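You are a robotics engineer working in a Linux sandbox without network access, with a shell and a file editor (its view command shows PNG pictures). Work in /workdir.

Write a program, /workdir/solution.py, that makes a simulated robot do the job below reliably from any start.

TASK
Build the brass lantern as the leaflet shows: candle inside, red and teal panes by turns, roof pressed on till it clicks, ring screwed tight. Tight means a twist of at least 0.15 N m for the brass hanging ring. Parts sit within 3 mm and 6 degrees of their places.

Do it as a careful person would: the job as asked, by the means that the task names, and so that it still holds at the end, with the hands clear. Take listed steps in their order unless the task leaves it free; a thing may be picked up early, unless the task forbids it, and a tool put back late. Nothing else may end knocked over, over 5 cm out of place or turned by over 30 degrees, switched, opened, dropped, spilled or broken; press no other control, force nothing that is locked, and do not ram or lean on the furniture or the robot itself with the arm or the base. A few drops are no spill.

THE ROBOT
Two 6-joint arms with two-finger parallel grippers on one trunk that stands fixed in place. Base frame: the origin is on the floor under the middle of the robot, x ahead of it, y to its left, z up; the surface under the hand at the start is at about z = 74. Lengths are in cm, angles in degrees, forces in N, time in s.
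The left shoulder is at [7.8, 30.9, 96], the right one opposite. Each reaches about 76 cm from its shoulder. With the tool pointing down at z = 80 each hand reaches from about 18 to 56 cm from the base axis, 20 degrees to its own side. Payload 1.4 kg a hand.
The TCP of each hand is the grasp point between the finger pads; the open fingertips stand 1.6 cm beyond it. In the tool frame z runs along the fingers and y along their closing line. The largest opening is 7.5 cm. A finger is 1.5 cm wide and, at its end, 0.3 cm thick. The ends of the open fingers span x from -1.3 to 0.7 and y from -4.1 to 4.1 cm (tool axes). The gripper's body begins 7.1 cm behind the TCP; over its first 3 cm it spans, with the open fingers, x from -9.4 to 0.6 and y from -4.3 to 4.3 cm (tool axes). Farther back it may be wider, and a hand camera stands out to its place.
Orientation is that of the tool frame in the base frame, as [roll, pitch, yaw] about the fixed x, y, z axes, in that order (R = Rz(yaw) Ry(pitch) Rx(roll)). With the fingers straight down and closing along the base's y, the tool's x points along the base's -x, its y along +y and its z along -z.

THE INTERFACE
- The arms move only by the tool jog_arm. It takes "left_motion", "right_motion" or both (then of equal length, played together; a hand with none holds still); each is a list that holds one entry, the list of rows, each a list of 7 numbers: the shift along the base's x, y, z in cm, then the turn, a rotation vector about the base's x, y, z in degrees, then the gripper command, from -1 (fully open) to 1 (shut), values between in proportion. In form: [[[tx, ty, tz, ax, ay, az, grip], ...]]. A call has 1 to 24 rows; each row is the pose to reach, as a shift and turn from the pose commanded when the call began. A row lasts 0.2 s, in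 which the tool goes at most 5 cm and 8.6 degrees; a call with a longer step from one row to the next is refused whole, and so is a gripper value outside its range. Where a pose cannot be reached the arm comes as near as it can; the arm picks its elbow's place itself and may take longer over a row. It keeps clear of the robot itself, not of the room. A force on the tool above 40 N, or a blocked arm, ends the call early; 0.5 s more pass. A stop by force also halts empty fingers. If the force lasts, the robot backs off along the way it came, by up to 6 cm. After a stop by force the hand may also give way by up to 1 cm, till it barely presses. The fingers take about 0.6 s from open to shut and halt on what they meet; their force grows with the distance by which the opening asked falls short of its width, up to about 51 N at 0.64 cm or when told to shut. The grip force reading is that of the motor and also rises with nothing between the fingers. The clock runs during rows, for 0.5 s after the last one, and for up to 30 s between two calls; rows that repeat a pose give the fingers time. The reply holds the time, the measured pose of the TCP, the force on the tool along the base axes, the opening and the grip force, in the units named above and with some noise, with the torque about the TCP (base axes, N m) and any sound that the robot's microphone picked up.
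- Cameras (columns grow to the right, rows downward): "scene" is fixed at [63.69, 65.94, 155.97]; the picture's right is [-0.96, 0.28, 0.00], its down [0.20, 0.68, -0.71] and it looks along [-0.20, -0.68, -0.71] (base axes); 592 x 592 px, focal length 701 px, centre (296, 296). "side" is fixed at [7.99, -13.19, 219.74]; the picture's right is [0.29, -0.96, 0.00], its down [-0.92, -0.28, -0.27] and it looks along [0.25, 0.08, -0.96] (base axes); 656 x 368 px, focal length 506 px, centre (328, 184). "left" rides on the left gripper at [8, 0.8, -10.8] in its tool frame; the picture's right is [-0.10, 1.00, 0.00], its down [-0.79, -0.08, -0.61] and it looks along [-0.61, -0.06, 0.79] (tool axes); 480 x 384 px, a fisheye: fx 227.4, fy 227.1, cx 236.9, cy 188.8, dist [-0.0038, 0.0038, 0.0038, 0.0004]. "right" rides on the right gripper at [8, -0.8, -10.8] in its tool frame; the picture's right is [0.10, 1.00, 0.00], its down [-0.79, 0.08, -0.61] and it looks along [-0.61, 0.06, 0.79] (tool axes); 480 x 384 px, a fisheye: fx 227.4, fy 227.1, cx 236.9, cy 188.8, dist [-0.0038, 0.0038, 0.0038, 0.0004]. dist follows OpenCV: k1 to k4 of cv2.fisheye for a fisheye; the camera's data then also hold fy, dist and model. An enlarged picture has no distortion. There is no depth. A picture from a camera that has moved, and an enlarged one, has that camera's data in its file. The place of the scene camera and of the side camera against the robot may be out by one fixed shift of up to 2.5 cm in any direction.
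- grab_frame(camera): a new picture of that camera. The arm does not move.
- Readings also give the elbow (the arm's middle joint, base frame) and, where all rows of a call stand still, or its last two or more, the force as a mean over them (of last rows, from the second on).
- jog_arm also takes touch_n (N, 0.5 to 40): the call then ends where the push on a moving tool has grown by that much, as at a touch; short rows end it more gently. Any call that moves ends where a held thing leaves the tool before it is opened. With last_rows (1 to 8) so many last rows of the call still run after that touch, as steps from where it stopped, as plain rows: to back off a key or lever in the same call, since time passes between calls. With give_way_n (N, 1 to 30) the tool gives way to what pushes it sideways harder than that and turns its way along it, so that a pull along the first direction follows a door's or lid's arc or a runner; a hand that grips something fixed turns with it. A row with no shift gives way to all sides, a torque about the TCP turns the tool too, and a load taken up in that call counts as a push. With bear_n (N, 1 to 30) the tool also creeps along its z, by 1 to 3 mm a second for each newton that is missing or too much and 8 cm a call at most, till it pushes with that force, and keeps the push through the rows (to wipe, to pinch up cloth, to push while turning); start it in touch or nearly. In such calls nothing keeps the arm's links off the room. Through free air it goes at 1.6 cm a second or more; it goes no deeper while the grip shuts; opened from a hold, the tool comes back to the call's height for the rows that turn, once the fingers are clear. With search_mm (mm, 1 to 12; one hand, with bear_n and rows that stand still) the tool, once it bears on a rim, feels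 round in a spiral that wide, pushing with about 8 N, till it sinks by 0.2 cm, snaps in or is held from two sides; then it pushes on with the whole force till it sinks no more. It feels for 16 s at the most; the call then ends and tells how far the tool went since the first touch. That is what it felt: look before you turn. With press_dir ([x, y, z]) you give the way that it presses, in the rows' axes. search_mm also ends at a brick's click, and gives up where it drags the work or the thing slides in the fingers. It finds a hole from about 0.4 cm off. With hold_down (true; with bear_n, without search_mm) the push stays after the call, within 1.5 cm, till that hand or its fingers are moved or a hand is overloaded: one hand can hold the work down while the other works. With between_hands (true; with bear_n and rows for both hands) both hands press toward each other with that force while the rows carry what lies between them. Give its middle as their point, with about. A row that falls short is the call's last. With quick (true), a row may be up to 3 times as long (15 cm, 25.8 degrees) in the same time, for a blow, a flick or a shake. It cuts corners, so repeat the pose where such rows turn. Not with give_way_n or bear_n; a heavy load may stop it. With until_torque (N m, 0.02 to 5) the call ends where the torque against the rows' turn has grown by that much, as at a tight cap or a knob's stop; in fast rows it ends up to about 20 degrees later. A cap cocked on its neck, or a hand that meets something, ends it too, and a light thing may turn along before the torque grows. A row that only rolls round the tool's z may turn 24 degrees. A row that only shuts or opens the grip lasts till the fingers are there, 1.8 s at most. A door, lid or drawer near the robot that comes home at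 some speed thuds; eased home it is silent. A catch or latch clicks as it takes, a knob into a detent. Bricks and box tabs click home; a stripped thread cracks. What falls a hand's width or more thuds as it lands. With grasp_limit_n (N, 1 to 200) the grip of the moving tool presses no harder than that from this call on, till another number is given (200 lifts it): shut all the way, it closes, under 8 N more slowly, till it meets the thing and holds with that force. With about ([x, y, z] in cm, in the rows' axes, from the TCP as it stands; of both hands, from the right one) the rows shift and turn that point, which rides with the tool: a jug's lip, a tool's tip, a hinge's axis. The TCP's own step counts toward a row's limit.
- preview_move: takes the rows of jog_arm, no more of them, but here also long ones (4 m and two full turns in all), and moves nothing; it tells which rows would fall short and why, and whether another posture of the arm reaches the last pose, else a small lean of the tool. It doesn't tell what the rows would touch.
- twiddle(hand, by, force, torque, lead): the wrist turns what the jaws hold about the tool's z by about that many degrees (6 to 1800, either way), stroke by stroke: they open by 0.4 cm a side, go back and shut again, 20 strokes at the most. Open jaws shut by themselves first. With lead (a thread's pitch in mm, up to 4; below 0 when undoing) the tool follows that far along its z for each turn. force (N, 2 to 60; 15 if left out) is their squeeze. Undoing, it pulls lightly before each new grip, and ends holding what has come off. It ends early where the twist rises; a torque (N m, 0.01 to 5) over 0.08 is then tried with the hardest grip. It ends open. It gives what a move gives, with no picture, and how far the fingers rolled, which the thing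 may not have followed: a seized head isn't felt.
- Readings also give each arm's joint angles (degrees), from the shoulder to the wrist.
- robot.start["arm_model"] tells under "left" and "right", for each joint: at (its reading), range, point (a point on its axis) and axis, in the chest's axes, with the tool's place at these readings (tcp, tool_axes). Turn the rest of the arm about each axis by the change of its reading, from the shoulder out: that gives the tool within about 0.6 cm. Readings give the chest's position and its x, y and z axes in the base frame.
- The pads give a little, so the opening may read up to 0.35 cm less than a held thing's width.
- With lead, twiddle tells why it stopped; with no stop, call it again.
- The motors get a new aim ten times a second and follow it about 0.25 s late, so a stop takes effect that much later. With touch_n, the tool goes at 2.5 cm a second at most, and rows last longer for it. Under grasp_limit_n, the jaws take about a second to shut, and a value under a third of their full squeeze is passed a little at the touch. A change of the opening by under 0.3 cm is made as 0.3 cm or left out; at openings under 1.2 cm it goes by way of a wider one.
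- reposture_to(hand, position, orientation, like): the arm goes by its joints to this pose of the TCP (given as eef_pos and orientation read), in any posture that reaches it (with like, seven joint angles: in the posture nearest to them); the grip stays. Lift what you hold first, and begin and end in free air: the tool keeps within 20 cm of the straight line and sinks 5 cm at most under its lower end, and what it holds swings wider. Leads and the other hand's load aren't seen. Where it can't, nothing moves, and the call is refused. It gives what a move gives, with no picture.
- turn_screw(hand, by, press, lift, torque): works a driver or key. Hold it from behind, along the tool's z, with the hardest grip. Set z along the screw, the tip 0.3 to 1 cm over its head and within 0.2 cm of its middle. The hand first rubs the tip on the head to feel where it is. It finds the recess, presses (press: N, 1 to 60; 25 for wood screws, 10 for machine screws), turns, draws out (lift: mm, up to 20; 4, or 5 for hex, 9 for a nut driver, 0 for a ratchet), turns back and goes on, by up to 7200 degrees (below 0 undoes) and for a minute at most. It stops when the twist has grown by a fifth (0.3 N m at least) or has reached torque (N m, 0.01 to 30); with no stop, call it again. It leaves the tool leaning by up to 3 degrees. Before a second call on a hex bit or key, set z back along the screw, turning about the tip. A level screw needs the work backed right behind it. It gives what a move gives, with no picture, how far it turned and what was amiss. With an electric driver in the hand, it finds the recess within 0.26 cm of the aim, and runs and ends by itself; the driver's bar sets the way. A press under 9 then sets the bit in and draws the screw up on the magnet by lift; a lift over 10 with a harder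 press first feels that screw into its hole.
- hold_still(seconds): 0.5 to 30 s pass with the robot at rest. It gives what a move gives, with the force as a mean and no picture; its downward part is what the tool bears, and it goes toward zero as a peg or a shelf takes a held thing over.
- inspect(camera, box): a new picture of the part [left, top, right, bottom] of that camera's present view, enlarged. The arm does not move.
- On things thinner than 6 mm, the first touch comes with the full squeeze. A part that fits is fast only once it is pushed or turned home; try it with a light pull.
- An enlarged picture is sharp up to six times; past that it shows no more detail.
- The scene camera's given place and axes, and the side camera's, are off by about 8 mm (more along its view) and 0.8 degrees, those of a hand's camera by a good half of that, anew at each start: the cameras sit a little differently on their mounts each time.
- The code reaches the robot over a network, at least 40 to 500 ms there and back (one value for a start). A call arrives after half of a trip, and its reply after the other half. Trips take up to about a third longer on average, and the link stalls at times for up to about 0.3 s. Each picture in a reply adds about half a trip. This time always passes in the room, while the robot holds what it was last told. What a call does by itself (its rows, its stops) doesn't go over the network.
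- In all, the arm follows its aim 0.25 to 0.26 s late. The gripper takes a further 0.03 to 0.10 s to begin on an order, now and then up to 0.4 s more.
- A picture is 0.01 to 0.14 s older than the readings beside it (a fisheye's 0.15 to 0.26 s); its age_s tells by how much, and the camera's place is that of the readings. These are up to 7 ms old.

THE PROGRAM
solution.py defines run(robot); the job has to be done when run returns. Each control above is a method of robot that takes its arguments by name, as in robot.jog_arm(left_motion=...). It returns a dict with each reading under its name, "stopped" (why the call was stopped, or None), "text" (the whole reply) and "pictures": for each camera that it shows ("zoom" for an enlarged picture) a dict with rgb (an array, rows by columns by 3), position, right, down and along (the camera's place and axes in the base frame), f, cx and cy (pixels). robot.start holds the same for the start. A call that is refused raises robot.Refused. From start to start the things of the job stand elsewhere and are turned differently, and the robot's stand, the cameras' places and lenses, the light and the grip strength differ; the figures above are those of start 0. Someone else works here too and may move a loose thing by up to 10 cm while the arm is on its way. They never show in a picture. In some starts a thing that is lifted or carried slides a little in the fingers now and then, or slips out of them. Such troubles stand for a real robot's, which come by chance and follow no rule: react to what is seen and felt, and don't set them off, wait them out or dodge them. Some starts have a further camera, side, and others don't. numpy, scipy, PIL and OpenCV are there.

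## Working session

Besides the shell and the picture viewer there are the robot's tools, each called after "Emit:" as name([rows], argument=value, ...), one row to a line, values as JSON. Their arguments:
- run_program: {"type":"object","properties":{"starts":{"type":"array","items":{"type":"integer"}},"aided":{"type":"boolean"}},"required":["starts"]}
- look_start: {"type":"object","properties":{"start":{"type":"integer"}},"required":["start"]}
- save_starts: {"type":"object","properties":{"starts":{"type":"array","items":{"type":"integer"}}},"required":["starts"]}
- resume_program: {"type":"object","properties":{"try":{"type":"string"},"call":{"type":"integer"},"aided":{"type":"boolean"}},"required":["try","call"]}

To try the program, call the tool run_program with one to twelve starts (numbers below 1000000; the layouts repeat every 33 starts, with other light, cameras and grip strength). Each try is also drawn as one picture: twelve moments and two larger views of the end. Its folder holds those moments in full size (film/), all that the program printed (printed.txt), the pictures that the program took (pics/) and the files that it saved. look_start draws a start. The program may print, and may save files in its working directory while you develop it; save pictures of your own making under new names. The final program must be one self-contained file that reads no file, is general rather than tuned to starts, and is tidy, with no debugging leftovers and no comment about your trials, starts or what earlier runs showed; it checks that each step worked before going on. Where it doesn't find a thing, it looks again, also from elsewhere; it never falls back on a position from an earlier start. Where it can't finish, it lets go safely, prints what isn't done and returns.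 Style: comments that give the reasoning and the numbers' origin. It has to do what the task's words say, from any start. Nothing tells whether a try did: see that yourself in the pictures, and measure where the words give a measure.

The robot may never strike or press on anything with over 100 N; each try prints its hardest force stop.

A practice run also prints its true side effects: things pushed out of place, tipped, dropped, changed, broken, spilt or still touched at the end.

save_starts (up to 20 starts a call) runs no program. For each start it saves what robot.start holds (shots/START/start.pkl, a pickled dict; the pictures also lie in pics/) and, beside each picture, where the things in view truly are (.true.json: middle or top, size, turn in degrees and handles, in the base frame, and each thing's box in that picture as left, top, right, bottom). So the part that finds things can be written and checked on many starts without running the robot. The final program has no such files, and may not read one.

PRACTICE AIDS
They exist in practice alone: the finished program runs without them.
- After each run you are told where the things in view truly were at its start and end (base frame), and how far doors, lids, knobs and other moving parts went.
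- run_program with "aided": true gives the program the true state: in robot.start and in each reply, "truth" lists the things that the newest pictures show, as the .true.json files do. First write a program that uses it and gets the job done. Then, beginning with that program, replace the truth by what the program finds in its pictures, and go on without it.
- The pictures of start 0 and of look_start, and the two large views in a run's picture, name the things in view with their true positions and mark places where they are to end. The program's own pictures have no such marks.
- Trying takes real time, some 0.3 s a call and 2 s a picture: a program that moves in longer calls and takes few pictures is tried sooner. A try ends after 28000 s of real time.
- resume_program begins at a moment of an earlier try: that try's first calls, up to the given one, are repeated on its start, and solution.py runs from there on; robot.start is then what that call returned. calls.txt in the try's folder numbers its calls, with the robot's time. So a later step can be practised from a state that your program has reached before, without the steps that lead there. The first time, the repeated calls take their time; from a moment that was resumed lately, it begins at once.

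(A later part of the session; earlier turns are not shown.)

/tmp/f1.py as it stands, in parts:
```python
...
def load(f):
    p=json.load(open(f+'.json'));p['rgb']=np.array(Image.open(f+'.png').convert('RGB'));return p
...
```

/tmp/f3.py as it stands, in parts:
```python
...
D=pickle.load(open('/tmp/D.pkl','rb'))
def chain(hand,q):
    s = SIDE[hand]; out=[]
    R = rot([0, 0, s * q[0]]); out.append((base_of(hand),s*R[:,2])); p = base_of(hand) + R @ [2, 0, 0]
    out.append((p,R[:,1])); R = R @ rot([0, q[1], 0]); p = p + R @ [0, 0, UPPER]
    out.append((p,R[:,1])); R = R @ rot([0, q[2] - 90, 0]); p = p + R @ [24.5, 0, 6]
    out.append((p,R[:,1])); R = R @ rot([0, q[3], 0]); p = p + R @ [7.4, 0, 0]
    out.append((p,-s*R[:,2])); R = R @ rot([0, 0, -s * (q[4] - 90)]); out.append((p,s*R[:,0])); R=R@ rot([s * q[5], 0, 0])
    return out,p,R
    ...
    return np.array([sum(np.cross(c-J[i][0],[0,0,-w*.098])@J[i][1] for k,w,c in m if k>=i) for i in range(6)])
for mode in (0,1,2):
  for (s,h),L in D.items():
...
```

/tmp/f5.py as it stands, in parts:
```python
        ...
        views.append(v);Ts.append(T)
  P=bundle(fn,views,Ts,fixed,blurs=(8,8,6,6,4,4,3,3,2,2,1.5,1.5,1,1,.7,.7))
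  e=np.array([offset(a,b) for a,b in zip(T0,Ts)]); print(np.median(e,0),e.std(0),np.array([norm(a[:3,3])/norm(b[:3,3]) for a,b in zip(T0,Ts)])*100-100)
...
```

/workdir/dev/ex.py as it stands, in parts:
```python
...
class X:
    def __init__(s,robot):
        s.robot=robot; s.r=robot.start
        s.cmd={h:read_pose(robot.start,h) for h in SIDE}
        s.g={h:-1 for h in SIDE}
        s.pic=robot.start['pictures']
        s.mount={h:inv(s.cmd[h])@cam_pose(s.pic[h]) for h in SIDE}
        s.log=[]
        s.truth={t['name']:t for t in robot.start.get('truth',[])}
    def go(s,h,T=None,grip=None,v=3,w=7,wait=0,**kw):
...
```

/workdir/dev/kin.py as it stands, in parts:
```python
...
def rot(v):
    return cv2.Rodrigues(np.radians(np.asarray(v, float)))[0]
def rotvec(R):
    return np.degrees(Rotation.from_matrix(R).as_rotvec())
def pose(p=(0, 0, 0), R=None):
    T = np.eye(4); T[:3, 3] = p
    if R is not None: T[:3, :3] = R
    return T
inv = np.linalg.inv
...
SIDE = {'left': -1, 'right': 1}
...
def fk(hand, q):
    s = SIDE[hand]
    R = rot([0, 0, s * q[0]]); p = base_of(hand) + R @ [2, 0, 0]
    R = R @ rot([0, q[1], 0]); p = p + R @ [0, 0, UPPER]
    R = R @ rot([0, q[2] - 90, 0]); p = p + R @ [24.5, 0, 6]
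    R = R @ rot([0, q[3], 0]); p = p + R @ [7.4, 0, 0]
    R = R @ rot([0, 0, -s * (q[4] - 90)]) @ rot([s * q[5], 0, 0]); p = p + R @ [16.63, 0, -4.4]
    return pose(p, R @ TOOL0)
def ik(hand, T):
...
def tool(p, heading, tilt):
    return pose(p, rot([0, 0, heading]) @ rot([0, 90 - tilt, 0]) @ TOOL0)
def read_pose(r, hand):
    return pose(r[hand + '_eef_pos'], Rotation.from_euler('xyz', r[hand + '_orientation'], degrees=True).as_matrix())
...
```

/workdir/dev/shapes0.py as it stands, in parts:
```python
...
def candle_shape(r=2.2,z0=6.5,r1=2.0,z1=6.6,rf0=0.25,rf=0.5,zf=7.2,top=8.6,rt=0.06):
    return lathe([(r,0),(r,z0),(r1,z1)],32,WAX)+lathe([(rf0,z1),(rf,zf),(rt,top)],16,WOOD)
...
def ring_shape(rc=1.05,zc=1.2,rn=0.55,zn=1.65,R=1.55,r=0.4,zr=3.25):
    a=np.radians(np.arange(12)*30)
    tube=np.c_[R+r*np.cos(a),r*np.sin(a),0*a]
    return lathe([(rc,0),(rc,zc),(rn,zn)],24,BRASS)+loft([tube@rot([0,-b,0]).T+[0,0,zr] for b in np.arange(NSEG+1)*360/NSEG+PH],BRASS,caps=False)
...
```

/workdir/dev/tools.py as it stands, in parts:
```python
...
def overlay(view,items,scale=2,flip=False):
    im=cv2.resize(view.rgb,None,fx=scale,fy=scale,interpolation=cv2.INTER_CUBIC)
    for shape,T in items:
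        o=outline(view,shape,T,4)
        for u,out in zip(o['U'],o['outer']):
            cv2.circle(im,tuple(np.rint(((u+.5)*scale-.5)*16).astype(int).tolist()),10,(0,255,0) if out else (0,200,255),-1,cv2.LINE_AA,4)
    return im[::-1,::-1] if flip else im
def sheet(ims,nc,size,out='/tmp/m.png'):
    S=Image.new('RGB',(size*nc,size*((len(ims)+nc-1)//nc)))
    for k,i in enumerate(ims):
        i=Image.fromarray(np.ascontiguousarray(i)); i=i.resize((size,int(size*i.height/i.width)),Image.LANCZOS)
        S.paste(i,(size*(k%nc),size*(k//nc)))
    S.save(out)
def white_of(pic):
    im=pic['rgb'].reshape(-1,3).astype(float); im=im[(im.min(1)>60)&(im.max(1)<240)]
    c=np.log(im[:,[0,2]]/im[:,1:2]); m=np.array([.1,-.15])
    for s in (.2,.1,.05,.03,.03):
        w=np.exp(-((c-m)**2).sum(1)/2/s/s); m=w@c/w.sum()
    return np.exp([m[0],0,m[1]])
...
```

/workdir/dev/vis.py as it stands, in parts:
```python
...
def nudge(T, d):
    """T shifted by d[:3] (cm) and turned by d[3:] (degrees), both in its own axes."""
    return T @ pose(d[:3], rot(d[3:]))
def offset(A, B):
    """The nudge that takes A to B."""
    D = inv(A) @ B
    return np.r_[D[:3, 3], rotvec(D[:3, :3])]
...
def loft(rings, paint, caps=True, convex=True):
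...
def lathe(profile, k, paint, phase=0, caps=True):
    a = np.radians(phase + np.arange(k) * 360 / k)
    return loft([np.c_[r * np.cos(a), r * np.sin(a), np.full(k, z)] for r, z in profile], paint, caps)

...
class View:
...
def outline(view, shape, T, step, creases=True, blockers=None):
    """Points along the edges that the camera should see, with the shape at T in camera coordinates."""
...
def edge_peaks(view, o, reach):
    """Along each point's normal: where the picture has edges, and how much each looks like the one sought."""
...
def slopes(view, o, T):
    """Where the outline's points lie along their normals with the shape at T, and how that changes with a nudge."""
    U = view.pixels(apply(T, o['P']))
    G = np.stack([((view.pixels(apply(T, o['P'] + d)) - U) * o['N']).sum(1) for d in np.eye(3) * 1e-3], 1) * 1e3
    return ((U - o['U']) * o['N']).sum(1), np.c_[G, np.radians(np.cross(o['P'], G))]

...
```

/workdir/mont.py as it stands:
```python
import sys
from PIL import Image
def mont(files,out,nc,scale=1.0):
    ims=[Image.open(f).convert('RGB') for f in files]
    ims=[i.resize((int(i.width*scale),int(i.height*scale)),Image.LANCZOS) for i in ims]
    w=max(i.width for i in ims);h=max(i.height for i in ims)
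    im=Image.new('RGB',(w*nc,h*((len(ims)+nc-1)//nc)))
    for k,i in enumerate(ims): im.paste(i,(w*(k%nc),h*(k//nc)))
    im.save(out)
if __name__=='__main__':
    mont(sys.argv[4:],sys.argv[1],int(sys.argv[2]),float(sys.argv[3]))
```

View /tmp/m.png

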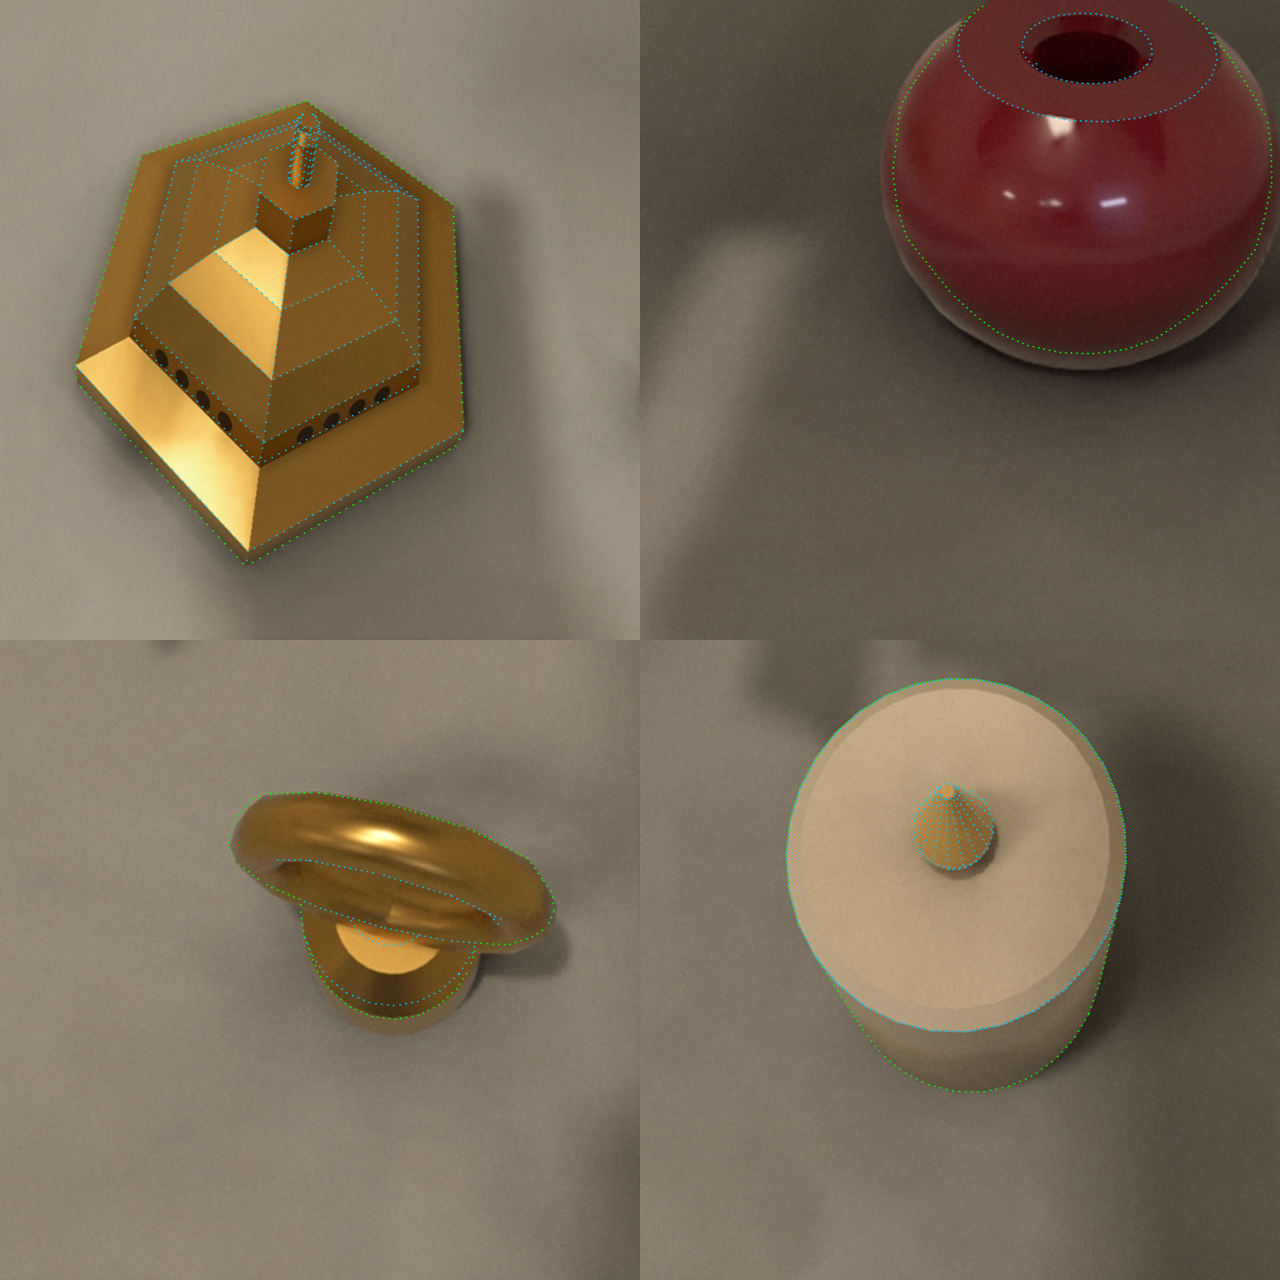

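```bash
cd /workdir; cat >> dev/shapes0.py <<'E'
def bead_shape(R=1.7,c=1.62,h=1.2,bore=0.43,mouth=0.56):
    a=np.linspace(-1,1,9)*np.arcsin(h/c)
    return lathe([(bore,.2),(mouth,0),*zip(R*np.cos(a),h+c*np.sin(a)),(mouth,2*h),(bore,2*h-.2),(bore,.2)],24,RED,caps=False)
ring_shape.__defaults__=(1.19,1.27,.7,1.8,1.6,.36,3.4)
candle_shape.__defaults__=(2.2,6.3,2.0,6.5,.3,.5,7.0,8.5,.09)
def finger_shape(xa0=0.6,xb0=-0.5,t0=0.35,xa1=0.7,xb1=-2.9,t1=0.95,z1=-0.7,xa2=0.7,xb2=-7.0,t2=2.2,z2=-4.8,z0=1.6,gap=0.,y0=0.,y1=0.,y2=0.,xc0=0.5,xc1=.5,xc2=.5):
    rings=np.array([[(xb,y,z),(xa,y,z),(xc,t,z),(xb,t,z)] for xa,xb,xc,y,t,z in ((xa2,xb2,xc2,y2,t2,z2),(xa1,xb1,xc1,y1,t1,z1),(xa0,xb0,xc0,y0,t0,z0))])+[0,gap/2,0]
    return loft(rings,BLACK)+loft(rings[:,::-1]*[1,-1,1],BLACK)
E
sed -i "s/for name,fn,fixed in .*/for name,fn,fixed in (('red glass bead',bead_shape,('R',)),('brass hanging ring',ring_shape,('R',)),('short battery candle',candle_shape,('r',))):/; s/blurs=(8,8,6,6,4,4,3,3,/blurs=(3,3,2,/" /tmp/f5.py; python3 /tmp/f5.py
cat > /tmp/f6.py <<'E'
for f in('kin','vis','shapes0','tools'): exec(open(f'/workdir/dev/{f}.py').read())
CAL=pickle.load(open('/tmp/CAL.pkl','rb')); ims=[]
s=10
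for run,tag in (('004','grip'),('005','fingers')):
  st,L=pickle.load(open(f'runs/{run}_start{s}/log.pkl','rb'))
  for l in L:
    if l['tag']!=tag: continue
    h=l['cam']; g='right' if tag=='grip' else h
    true=lambda h:pose(CAL[s,h][12:15])@fk(h,ik(h,read_pose(l['r'],h))+CAL[s,h][:6])
    v=View(l['pic']); C=nudge(true(h)@inv(read_pose(l['r'],h))@v.T,CAL[s,h][6:12])
    v.rgb=(255*(v.rgb/255)**.6).astype(np.uint8)
    print(l['r'][g+'_opening'],(inv(true(g))@C)[:3,3])
    ims.append(overlay(v,[(finger_shape(gap=l['r'][g+'_opening']),inv(C)@true(g))],flip=True))
sheet([ims[i] for i in (1,3,4,5,6,8)],3,560)
E
python3 /tmp/f6.py
```

```text
{'R': 1.7, 'c': 1.55, 'h': 1.152, 'bore': 0.438, 'mouth': 0.568} [0.87 0.63 0.86 0.66 0.92 0.65 0.39 0.04 0.57]
[ 0.02 -0.09 -0.49  0.09  0.71 -0.25] [0.18 0.16 0.2  1.92 1.64 2.87] [-1.89 -1.03 -1.86 -0.82 -1.84 -2.04 -0.51 -1.55 -2.84]
{'rc': 1.174, 'zc': 1.278, 'rn': 0.749, 'zn': 1.715, 'R': 1.6, 'r': 0.366, 'zr': 3.415} [0.81 0.6  0.75 0.84 0.82 0.87 0.84 0.28 0.76 0.87]
[-0.44  0.14 -1.75  0.02 -0.2  -0.09] [0.67 0.63 0.58 0.57 0.74 0.41] [-6.43 -7.71 -6.58 -5.91 -6.82 -5.93 -5.84  0.16 -6.81 -5.93]
{'r': 2.2, 'z0': 6.234, 'r1': 1.982, 'z1': 6.441, 'rf0': 0.372, 'rf': 0.503, 'zf': 6.933, 'top': 8.418, 'rt': 0.092} [0.88 0.86 0.78 0.82 0.88 0.88 0.84 0.89 0.84 0.87]
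[ 0.21  0.07  0.17  0.03 -0.18 -0.7 ] [0.28 0.29 0.08 0.32 0.43 1.11] [1.05 0.94 0.7  1.2  1.49 1.15 1.63 1.52 1.49 1.13]
0.0 [10.25 41.76 -8.57]
0.0 [10.25 41.76 -8.57]
2.2 [-43.44   5.53  -3.51]
2.2 [-43.43   5.53  -3.5 ]
0.0 [  8.45   0.78 -10.52]
3.8 [  8.47   0.79 -10.55]
7.5 [  8.48   0.78 -10.55]
0.0 [  7.98  -0.75 -10.59]
3.8 [  7.98  -0.75 -10.6 ]
7.5 [  8.    -0.74 -10.63]
```

View /tmp/m.png

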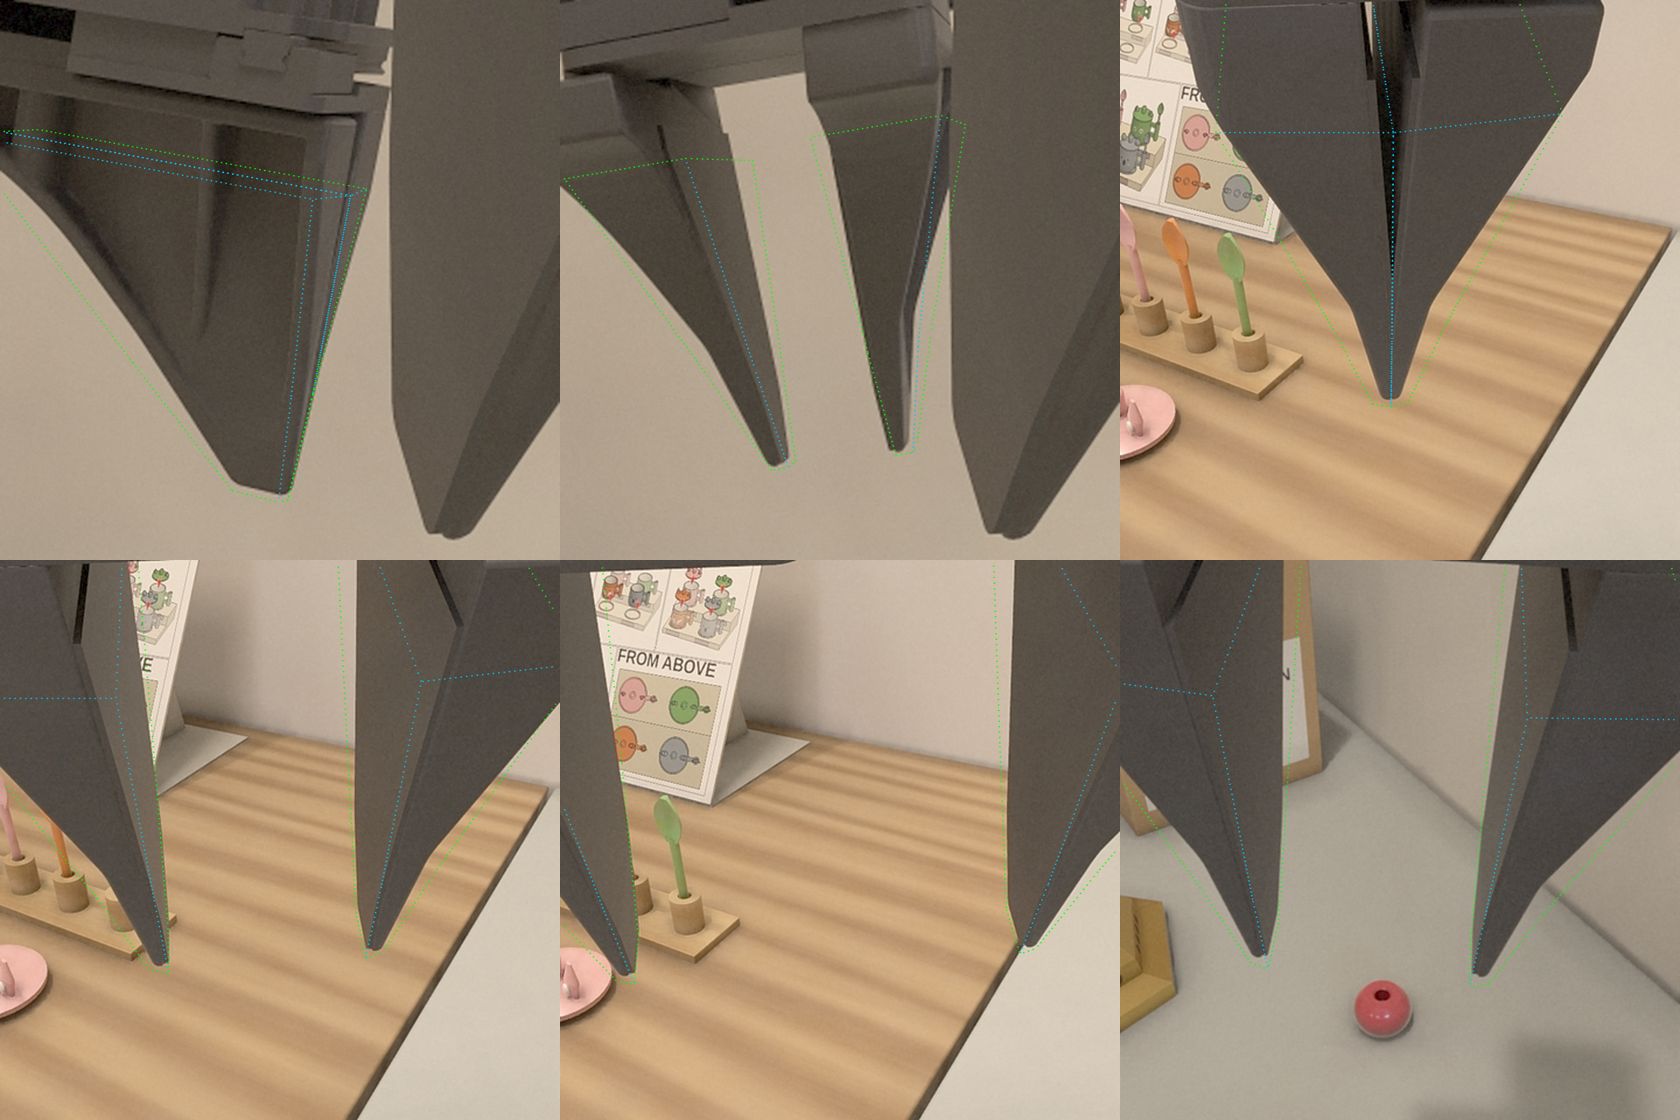

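```bash
cd /workdir; cat > /tmp/f7.py <<'E'
for f in('kin','vis','shapes0','tools'): exec(open(f'/workdir/dev/{f}.py').read())
src=open('/tmp/f3.py').read(); exec(src[src.index('def chain'):src.index('for mode')])
CAL=pickle.load(open('/tmp/CAL.pkl','rb')); views=[];Ts=[];gaps=[]
for run,tag,s in (('004','grip',10),('005','fingers',8),('005','fingers',9),('005','fingers',10),('005','fingers',11)):
  st,L=pickle.load(open(f'runs/{run}_start{s}/log.pkl','rb')); E={'left':[],'right':[]}
  for l in L:
    h=l['cam']
    if h in SIDE and run=='005':
        M=read_pose(l['r'],h); q=ik(h,M); J=chain(h,q)[0]
        E[h].append((ik(h,l['cmd'][h])-q,[-(np.cross((M[:3,3]-p)/100,l['r'][h+'_force'])+l['r'][h+'_ft_torque'])@a for p,a in J]))
    if l['tag']!=tag: continue
    g='right' if tag=='grip' else h
    true=lambda h:pose(CAL[s,h][12:15])@fk(h,ik(h,read_pose(l['r'],h))+CAL[s,h][:6])
    v=View(l['pic'],white_of(st['pictures'][h])); C=nudge(true(h)@inv(read_pose(l['r'],h))@v.T,CAL[s,h][6:12])
    views.append(v);Ts.append(inv(C)@true(g));gaps.append(l['r'][g+'_opening'])
  for h in E:
    if E[h]:
      e=np.array(E[h]); print(s,h,'k Nm/rad',np.array([np.polyfit(np.radians(e[:,0,i]),e[:,1,i],1)[0] for i in range(6)]).round(),'lag lo',np.percentile(e[:,0],15,0),'hi',np.percentile(e[:,0],85,0))
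T0=list(Ts);fn=finger_shape
P={k:v.default for k,v in inspect.signature(fn).parameters.items()};P.pop('gap');P.update(t0=.2,t1=.55,xb1=-2.3,xb2=-5.9,z0=1.5,y1=.03,y2=.15);free=[k for k in P if k not in('z2','xc0','xc1','xc2')];n=len(free)
for blur in (8,8,6,6,4,4,3,3,2,2,1.5,1,1,1):
    A=np.diag([30]*n+[300,300,300,100,100,100]*len(views)).astype(float); b=np.zeros(len(A));q=[]
    for i,v in enumerate(views):
        s=fn(**P,gap=gaps[i]); ds=[(fn(**{**P,k:P[k]+1e-3},gap=gaps[i]).ends-s.ends)*1e3 for k in free]
        o=outline(v,s,Ts[i],3,True); where,weight=edge_peaks(v,o,int(3*blur+2)); weight[o['P'][:,2]<-4.7]=0
        now,J=slopes(v,o,Ts[i]); w=weight*np.exp(-.5*(where/blur)**2); tot=w.sum(1)+1e-9; miss=(w*where).sum(1)/tot; tr=tot/(tot+.08); W=tr/blur**2/5
        Js=np.stack([((d[o['e'],0]*(1-o['t'])+d[o['e'],1]*o['t'])*J[:,:3]).sum(1) for d in ds],1)
        J=np.c_[Js,J]; ix=np.r_[:n,n+6*i:n+6*i+6]
        A[np.ix_(ix,ix)]+=J.T@(J*W[:,None]); b[ix]+=J.T@(W*miss); b[ix[n:]]+=offset(Ts[i],T0[i])*[300,300,300,100,100,100]; q.append(tr[o['outer']].mean())
    d=np.linalg.solve(A,b)
    for k,x in zip(free,d): P[k]+=x
    for i in range(len(views)): Ts[i]=nudge(Ts[i],d[n+6*i:n+6*i+6])
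print({k:round(float(v),2) for k,v in P.items()},np.array(q)); e=np.array([offset(a,b) for a,b in zip(T0,Ts)]);print(e[::3])
E
python3 /tmp/f7.py
```

```text
8 left k Nm/rad [ 40. -11.  28. -16.  -6.   6.] lag lo [-0.2  -0.31 -0.43 -0.11 -0.25 -0.27] hi [0.22 0.37 0.18 0.36 0.26 0.18]
8 right k Nm/rad [ 21.  -9.  16. -17.  -4.   4.] lag lo [-0.31 -0.24 -0.83 -0.48 -0.44 -0.4 ] hi [0.16 0.51 0.5  0.67 0.2  0.21]
9 left k Nm/rad [ 10.  -8.  14. -20.  -4.   2.] lag lo [-0.23 -0.44 -0.8  -0.12 -0.28 -0.38] hi [0.23 0.6  0.31 0.75 0.19 0.39]
9 right k Nm/rad [-3. -3. 12. -5.  1.  2.] lag lo [-0.18 -0.33 -0.7  -0.48 -0.19 -0.32] hi [0.24 0.74 0.46 0.34 0.25 0.31]
10 left k Nm/rad [  9. -15.  21. -21.   7.   3.] lag lo [-0.11 -0.42 -0.78 -0.29 -0.28 -0.35] hi [0.17 0.59 0.41 0.45 0.17 0.26]
10 right k Nm/rad [  7.  -4.  10. -14.   1.   0.] lag lo [-0.33 -0.26 -0.63 -0.21 -0.19 -0.47] hi [0.22 0.54 0.21 0.46 0.22 0.35]
11 left k Nm/rad [  9. -14.  15.  14.  -4.   5.] lag lo [-0.21 -0.31 -0.44 -0.24 -0.27 -0.27] hi [0.23 0.45 0.31 0.35 0.25 0.26]
11 right k Nm/rad [ 15. -17.  28. -31.  -4.   3.] lag lo [-0.16 -0.3  -0.63 -0.22 -0.25 -0.39] hi [0.18 0.47 0.3  0.39 0.32 0.27]
{'xa0': 0.59, 'xb0': -0.7, 't0': 0.25, 'xa1': 0.68, 'xb1': -2.92, 't1': 0.71, 'z1': -1.24, 'xa2': 0.64, 'xb2': -6.14, 't2': 2.2, 'z2': -4.8, 'z0': 1.33, 'y0': -0.02, 'y1': 0.04, 'y2': 0.29, 'xc0': 0.5, 'xc1': 0.5, 'xc2': 0.5} [0.57 0.54 0.72 0.68 0.48 0.79 0.84 0.54 0.87 0.87 0.53 0.81 0.88 0.47 0.73 0.83 0.58 0.86 0.88 0.56 0.89 0.88 0.54 0.88 0.88 0.4  0.63 0.78]
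[[ 0.04  0.    0.06  0.01  0.03  0.  ]
 [-0.13 -0.08  0.16  0.02 -0.04 -0.04]
 [ 0.03  0.02  0.16 -0.06  0.01  0.2 ]
 [ 0.05  0.02  0.01 -0.07  0.04  0.01]
 [ 0.05 -0.04  0.1  -0.09  0.01  0.06]
 [ 0.07 -0.    0.01  0.04 -0.   -0.18]
 [ 0.02 -0.04  0.09 -0.15  0.02  0.11]
 [ 0.08 -0.   -0.12  0.01 -0.   -0.08]
 [ 0.06 -0.02  0.04 -0.03 -0.01  0.15]
 [ 0.02  0.04 -0.08  0.15  0.01 -0.1 ]]
```

```bash
cd /workdir; cat > dev/e4.py <<'E'
OFF=np.array([-0.79,-0.24,0.44,3.02,-1.7,-0.94]);SH=np.array([1.19,.14,-.49])
def run(robot):
    x=X(robot); h='right'; rng=np.random.default_rng(0)
    R=lambda T:fk(h,ik(h,pose(-SH)@T)-OFF)
    Q=lambda:ik(h,read_pose(x.r,h))
    def show(tag): print(tag,'lag',ik(h,x.cmd[h])-Q(),'p',read_pose(x.r,h)[:3,3]-x.cmd[h][:3,3],'F',x.r[h+'_force'],x.r[h+'_ft_torque'],x.r[h+'_opening'],x.r[h+'_finger_force'])
    # fine moves
    T=tool([45,-15,94],20,30); x.go(h,T); log=[]
    qc=ik(h,T)
    for k in range(6):
        x.r=robot.hold_still(seconds=0.5); log.append((qc.copy(),Q(),x.r['time_s']))
    for k in range(48):
        qc=qc+(0.06 if k<18 else -0.06)*np.array([1,1.3,1.3,1,1,1])
        x.go(h,fk(h,qc)); log.append((qc.copy(),Q(),x.r['time_s']))
    pickle.dump(log,open('fine.pkl','wb'))
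    # press
    P=np.array([50,-20,75.5])
    x.go(h,R(tool(P+[0,0,15],13,25)),grip=1); x.go(h,R(tool(P+[0,0,1],13,25)))
    for d in (-.5,0,.5,1,1.5,2,2.5,1,0):
        x.go(h,R(tool(P-[0,0,d],13,25)),v=.3,wait=3); show(d)
    x.go(h,R(tool(P+[0,0,18],13,25)),grip=0)
    # frame by a post
    F=np.array([38.6,-7,84]); P=F+rot([0,0,8])@[6.5,0,0]
    x.go(h,R(tool(P+[0,0,8],8,25))); x.go(h,R(tool(P,8,25)),v=1); x.go(h,grip=1,wait=3); show('grip')
    G=tool(P,8,25); M=pose(F+[7,-4,0.0])@pose(R=rot([0,0,-40]))@pose(-F)
    x.go(h,R(M@G),v=.7,w=3,wait=3); show('slid'); print(x.r['text'][-300:])
    x.go(h,R(pose([0,0,2])@M@G),v=.5,wait=4); show('lifted')
    print([t for t in robot.grab_frame(camera='scene')['truth'] if 'frame' in t['name']])
    x.go(h,R(pose([0,0,4])@M@G),v=.5,wait=4); show('lifted')
    x.go(h,R(pose([0,0,3])@M@G),v=.5,wait=4); show('lifted')
    print([t for t in robot.grab_frame(camera='scene')['truth'] if 'frame' in t['name']])
    x.go(h,R(M@G),v=.4,wait=3);x.go(h,grip=0);x.go(h,R(pose([0,0,8])@M@G))
E
cat dev/kin.py dev/ex.py dev/e4.py > solution.py
```

```text
(no output)
```

Emit:
run_program(starts=[10], aided=true)

```text
start 10: the program ran to its end; ended at 108 s after 79 calls; force stops 1, the hardest at 40 N; side effects: none; picture: runs/006_start10/film.png
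truly, at the start (base frame, cm): brass lantern frame middle [38.6, -7.0, 79.6], turned -52.0 degrees; short battery candle middle [35.7, -25.5, 78.3], turned -128.0 degrees; red glass pane middle [51.6, 29.5, 79.4], turned -116.0 degrees; teal glass pane middle [60.6, 25.1, 79.4], turned -116.0 degrees; red glass pane middle [48.1, 22.3, 79.4], turned -116.0 degrees; teal glass pane middle [57.1, 17.9, 79.4], turned -116.0 degrees; red glass pane middle [44.6, 15.1, 79.4], turned -116.0 degrees; teal glass pane middle [53.6, 10.7, 79.4], turned -116.0 degrees; red glass bead middle [42.1, -53.3, 75.2], turned 28.0 degrees; brass lantern roof middle [55.4, -37.5, 79.3], turned -72.0 degrees; brass hanging ring middle [35.2, -38.5, 76.6], turned -115.0 degrees; green china spoon middle [48.9, 73.2, 80.3], turned -90.0 degrees; fox lid middle [28.0, 77.0, 75.8], turned -84.0 degrees; bunny lid middle [39.0, 77.0, 76.2], turned -102.0 degrees; pane rack middle [52.6, 20.1, 75.1], turned -116.0 degrees; orange china spoon middle [48.9, 78.4, 80.3], turned -90.0 degrees
truly, at the end (base frame, cm): brass lantern frame middle [41.3, -15.2, 79.6], turned -54.0 degrees; short battery candle middle [35.7, -25.5, 78.3], turned -128.0 degrees; red glass pane middle [51.6, 29.5, 79.4], turned -116.0 degrees; teal glass pane middle [60.6, 25.1, 79.4], turned -116.0 degrees; red glass pane middle [48.1, 22.3, 79.4], turned -116.0 degrees; teal glass pane middle [57.1, 17.9, 79.4], turned -116.0 degrees; red glass pane middle [44.6, 15.1, 79.4], turned -116.0 degrees; teal glass pane middle [53.6, 10.7, 79.4], turned -116.0 degrees; red glass bead middle [42.1, -53.3, 75.2], turned 28.0 degrees; brass lantern roof middle [55.4, -37.5, 79.3], turned -72.0 degrees; brass hanging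 ring middle [35.2, -38.5, 76.6], turned -115.0 degrees; lantern leaflet middle [76.4, -4.5, 87.3], turned -90.0 degrees; pane rack middle [52.6, 20.1, 75.1], turned -116.0 degrees; green china spoon middle [48.9, 73.2, 80.3], turned -90.0 degrees; fox lid middle [28.0, 77.0, 75.8], turned -84.0 degrees; bunny lid middle [39.0, 77.0, 76.2], turned -102.0 degrees
STOP stopped in row 5 (right hand): the force on the tool passed its limit at 40 N (the readings are from after the stop); the commanded pose is now the measured one
-0.5 lag [ 0.01  1.    1.   -0.14  0.16  0.  ] p [0.91 0.26 1.22] F [-0.6, -0.4, 1.7] [-0.05, 0.15, 0.01] 0.0 0.1
0 lag [ 0.01  0.57  1.07 -0.18  0.17  0.  ] p [0.82 0.24 0.92] F [2.2, 0.1, 1.2] [0.0, 0.17, -0.03] 0.0 0.0
0.5 lag [-0.02  0.72  0.95 -0.11  0.15 -0.02] p [0.82 0.26 0.98] F [0.6, 0.1, 1.9] [0.01, 0.15, 0.0] 0.0 0.0
1 lag [-0.03  0.74  0.64  0.28  0.14 -0.03] p [0.78 0.26 0.9 ] F [-0.7, 0.3, 3.3] [0.0, 0.02, 0.01] 0.0 0.0
1.5 lag [-0.07  1.39  0.85 -0.69  0.12 -0.07] p [0.77 0.29 1.36] F [-0.8, -1.0, 6.4] [-0.01, 0.05, -0.04] 0.0 0.0
2 lag [ 0.02  2.04  1.03 -1.51  0.17  0.01] p [0.82 0.23 1.82] F [-3.0, -1.6, 7.4] [0.01, 0.1, -0.01] 0.0 0.0
2.5 lag [-0.05  2.75  1.08 -2.28  0.14 -0.05] p [0.81 0.28 2.29] F [-3.6, -1.2, 10.8] [0.01, 0.13, -0.03] 0.0 0.1
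1 lag [-0.01  0.67  0.86  0.04  0.16 -0.01] p [0.81 0.25 0.91] F [0.2, 0.8, 2.7] [0.03, 0.01, -0.01] 0.0 0.1
0 lag [-0.02 -0.64  0.76  1.04  0.16 -0.03] p [0.69 0.23 0.01] F [1.1, 0.3, -0.3] [0.04, -0.05, 0.0] 0.0 0.1
grip lag [ 0.02  0.38  0.04 -0.38  0.27  0.03] p [-0.08  0.02  0.26] F [0.1, -0.8, 0.7] [0.0, -0.03, 0.0] 0.0 43.9
slid lag [-0.05  0.49 -0.63  0.09  0.41  0.21] p [-0.26  0.05  0.06] F [-1.2, -0.3, -0.1] [0.03, -0.03, 0.02] 0.0 43.8
ight_joint angles: [23.3, 39.3, 0.0, 82.5, 39.9, 111.4, 52.4]
right_elbow: [23.21, -22.6, 116.41]
right joints allow a turn about the tool's z of: [60.0, -180.0]
chest position: [-0.01, -0.02, 96.01]
chest axes: [[1.0, 0.0, 0.0], [0.0, 1.0, 0.0], [0.0, 0.0, 1.0]]
stops so far: 1, the hardest at 40 N
lifted lag [ 0.13 -0.26 -0.83  0.09  0.38  0.18] p [-0.41 -0.19 -0.64] F [0.7, 0.3, -0.2] [-0.01, -0.02, -0.01] 0.0 43.9
[{'name': 'brass lantern frame', 'centre': [41.3, -15.2, 79.6], 'size': [16.6, 14.4, 11.3], 'yaw': -54.0, 'tilt': 0, 'foot_top_z': [74.0, 85.3]}]
lifted lag [ 0.06 -0.41 -0.79  0.22  0.39  0.04] p [-0.35 -0.08 -0.74] F [-0.3, 0.0, -0.5] [0.01, 0.01, 0.01] 0.0 44.1
lifted lag [ 0.06  0.   -0.17 -0.52  0.46  0.05] p [-0.31 -0.04 -0.15] F [1.3, 0.1, 0.3] [-0.04, -0.04, 0.0] 0.0 43.8
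[{'name': 'brass lantern frame', 'centre': [41.3, -15.2, 79.6], 'size': [16.6, 14.4, 11.3], 'yaw': -54.0, 'tilt': 0, 'foot_top_z': [74.0, 85.3]}]
```

```bash
cd /workdir; python3 -c "
import pickle,numpy as np
np.set_printoptions(precision=2,suppress=True,linewidth=250)
L=pickle.load(open('runs/006_start10/fine.pkl','rb'))
c=np.array([l[0] for l in L]);q=np.array([l[1] for l in L])
print(' '.join('%d'%round(100*v) for v in c[:,0]-c[0,0]))
for j in range(6): print(j,' '.join('%d'%round(100*v) for v in q[:,j]-c[0,j]))
"; python3 -c "import matplotlib; print(matplotlib.__version__)"
```

```text
0 0 0 0 0 0 6 12 18 24 30 36 42 48 54 60 66 72 78 84 90 96 102 108 102 96 90 84 78 72 66 60 54 48 42 36 30 24 18 12 6 0 -6 -12 -18 -24 -30 -36 -42 -48 -54 -60 -66 -72
0 21 21 20 22 22 22 34 29 34 39 40 32 43 32 26 43 28 37 49 66 70 82 90 82 83 77 83 82 78 64 70 80 53 45 43 45 36 27 31 25 25 16 10 10 -13 -5 -12 -12 -31 -28 -39 -49 -76 -76
1 -43 -43 -34 -36 -35 -35 -36 -12 -19 4 -5 21 18 36 36 68 74 66 75 74 76 89 120 112 121 137 143 139 139 123 119 117 112 113 88 92 85 91 80 77 50 49 30 17 14 7 -26 -26 -27 -27 -24 -45 -53 -53
2 -5 -5 -17 -15 -13 -13 -11 -3 14 27 47 37 58 59 97 89 95 102 101 109 131 160 136 147 137 109 79 108 96 97 84 59 53 55 58 29 35 16 20 -16 7 8 3 6 4 -5 -23 -66 -61 -59 -90 -83 -90 -90
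3 18 18 31 31 29 29 27 35 16 31 8 23 15 15 8 24 32 33 45 48 45 53 96 83 104 106 121 76 87 71 70 86 85 83 45 60 31 44 31 50 4 4 -2 -3 3 -3 -51 -18 -61 -64 -26 -43 -38 -38
4 16 16 16 17 17 17 38 24 37 43 39 34 49 33 44 46 39 43 39 46 43 71 68 70 69 67 70 80 79 68 71 53 45 41 42 43 34 34 23 25 26 22 10 -5 -7 -3 -4 -14 -13 -11 -17 -48 -67 -67
5 78 78 78 80 80 80 64 43 47 61 53 47 56 47 50 57 45 52 46 60 56 94 93 95 96 90 96 94 91 87 91 55 59 51 49 50 51 51 29 32 31 23 1 -8 -11 -4 -11 -12 -11 -8 -18 -52 -67 -67Traceback (most recent call last):
  File "<string>", line 1, in <module>
    import matplotlib; print(matplotlib.__version__)
    ^^^^^^^^^^^^^^^^^
ModuleNotFoundError: No module named 'matplotlib'
```

```bash
cd /workdir; python3 -c "
exec(open('dev/kin.py').read())
import pickle
L=pickle.load(open('runs/006_start10/fine.pkl','rb'))
C=[fk('right',l[0]) for l in L];M=[fk('right',l[1]) for l in L]
for j in range(3):
  print('c',' '.join('%3d'%round(100*(c[j,3]-C[0][j,3])) for c in C[3:]))
  print('m',' '.join('%3d'%round(100*(c[j,3]-C[0][j,3])) for c in M[3:]))
for j in range(3):
  print('r',' '.join('%3d'%round(100*rotvec(c[:3,:3]@C[0][:3,:3].T)[j]) for c in M[3:]))
"; python3 mont.py /tmp/m.png 6 0.4 runs/006_start10/film/*.png; ls runs/006_start10/film; sed -n '54,62p' runs/006_start10/calls.txt
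```

```text
c   0   0   0  -7 -14 -21 -29 -36 -43 -50 -58 -65 -72 -80 -87 -94 -102 -109 -117 -124 -132 -124 -117 -109 -102 -94 -87 -80 -72 -65 -58 -50 -43 -36 -29 -21 -14  -7   0   7  14  21  28  35  42  49  56  63  70  76  83
m -10 -10 -10 -11 -18 -18 -31 -32 -32 -40 -40 -52 -60 -63 -68 -76 -85 -95 -114 -123 -121 -125 -112 -105 -100 -98 -89 -83 -81 -72 -70 -55 -48 -38 -32 -30 -19 -11  -9  -3  -5   0   4  33  39  58  57  59  63  70  70
c   0   0   0   1   1   2   2   3   3   3   4   4   4   5   5   5   6   6   6   6   6   6   6   6   6   5   5   5   4   4   4   3   3   3   2   2   1   1   0  -1  -1  -2  -2  -3  -4  -5  -5  -6  -7  -8  -9
m  15  15  15  16  12  12  10  11   6   7   3 -10   0 -11  -7   0   8   8   4   7   2   1   2   9   7   5   1   7  18   4  -1   3   7   7   2   8   7  10   4   4   7  -9  -2   4   9   1   3  -4  -4 -18 -18
c   0   0   0 -11 -21 -32 -43 -53 -64 -75 -85 -96 -106 -116 -127 -137 -147 -158 -168 -178 -188 -178 -168 -158 -147 -137 -127 -116 -106 -96 -85 -75 -64 -53 -43 -32 -21 -11   0  11  22  32  43  54  65  76  87  98 109 120 131
m  29  28  28  27   5   3 -22 -25 -39 -48 -61 -81 -101 -109 -108 -115 -119 -132 -158 -171 -170 -173 -169 -158 -166 -161 -149 -138 -125 -119 -120 -100 -88 -83 -78 -71 -51 -39 -39 -22 -15 -12  -2  39  59  64  63  73  86  95  95
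r  31  31  31   7  -7 -12 -29 -25 -35 -47 -46 -64 -78 -85 -85 -92 -95 -102 -127 -144 -141 -147 -144 -141 -142 -142 -123 -116 -114 -102 -102 -81 -78 -59 -59 -53 -46 -29 -29 -18  -7  -7   0  34  46  59  59  56  74  86  86
r -10 -10 -10 -19  19   6  53  44  72  79 100 126 163 182 182 201 210 229 273 320 311 330 320 311 289 289 264 245 235 229 229 173 163 138 138 119 100  53  53  25  19  19   0 -94 -100 -138 -138 -129 -154 -160 -160
r -55 -55 -55 -40 -20 -25 -35 -25 -25 -30 -25 -40 -30 -30 -30 -10 -10   0 -34 -24 -34 -34 -34 -34 -39 -39 -44 -44   6 -20 -20 -20 -20 -25 -35  -5 -15 -15 -15   5  20   0   0   0   5 -15 -15 -15  20  15  15
00_0s.png
01_12s.png
02_22s.png
03_32s.png
04_42s.png
05_52s.png
06_57s.png
07_70s.png
08_83s.png
09_96s.png
10_102s.png
11_108s.png
54 56.8 s jog_arm
55 57.8 s jog_arm
56 59.2 s jog_arm
57 61.2 s jog_arm
58 65.0 s jog_arm
59 66.8 s jog_arm
60 68.6 s jog_arm
61 70.4 s jog_arm
62 72.2 s jog_arm
```

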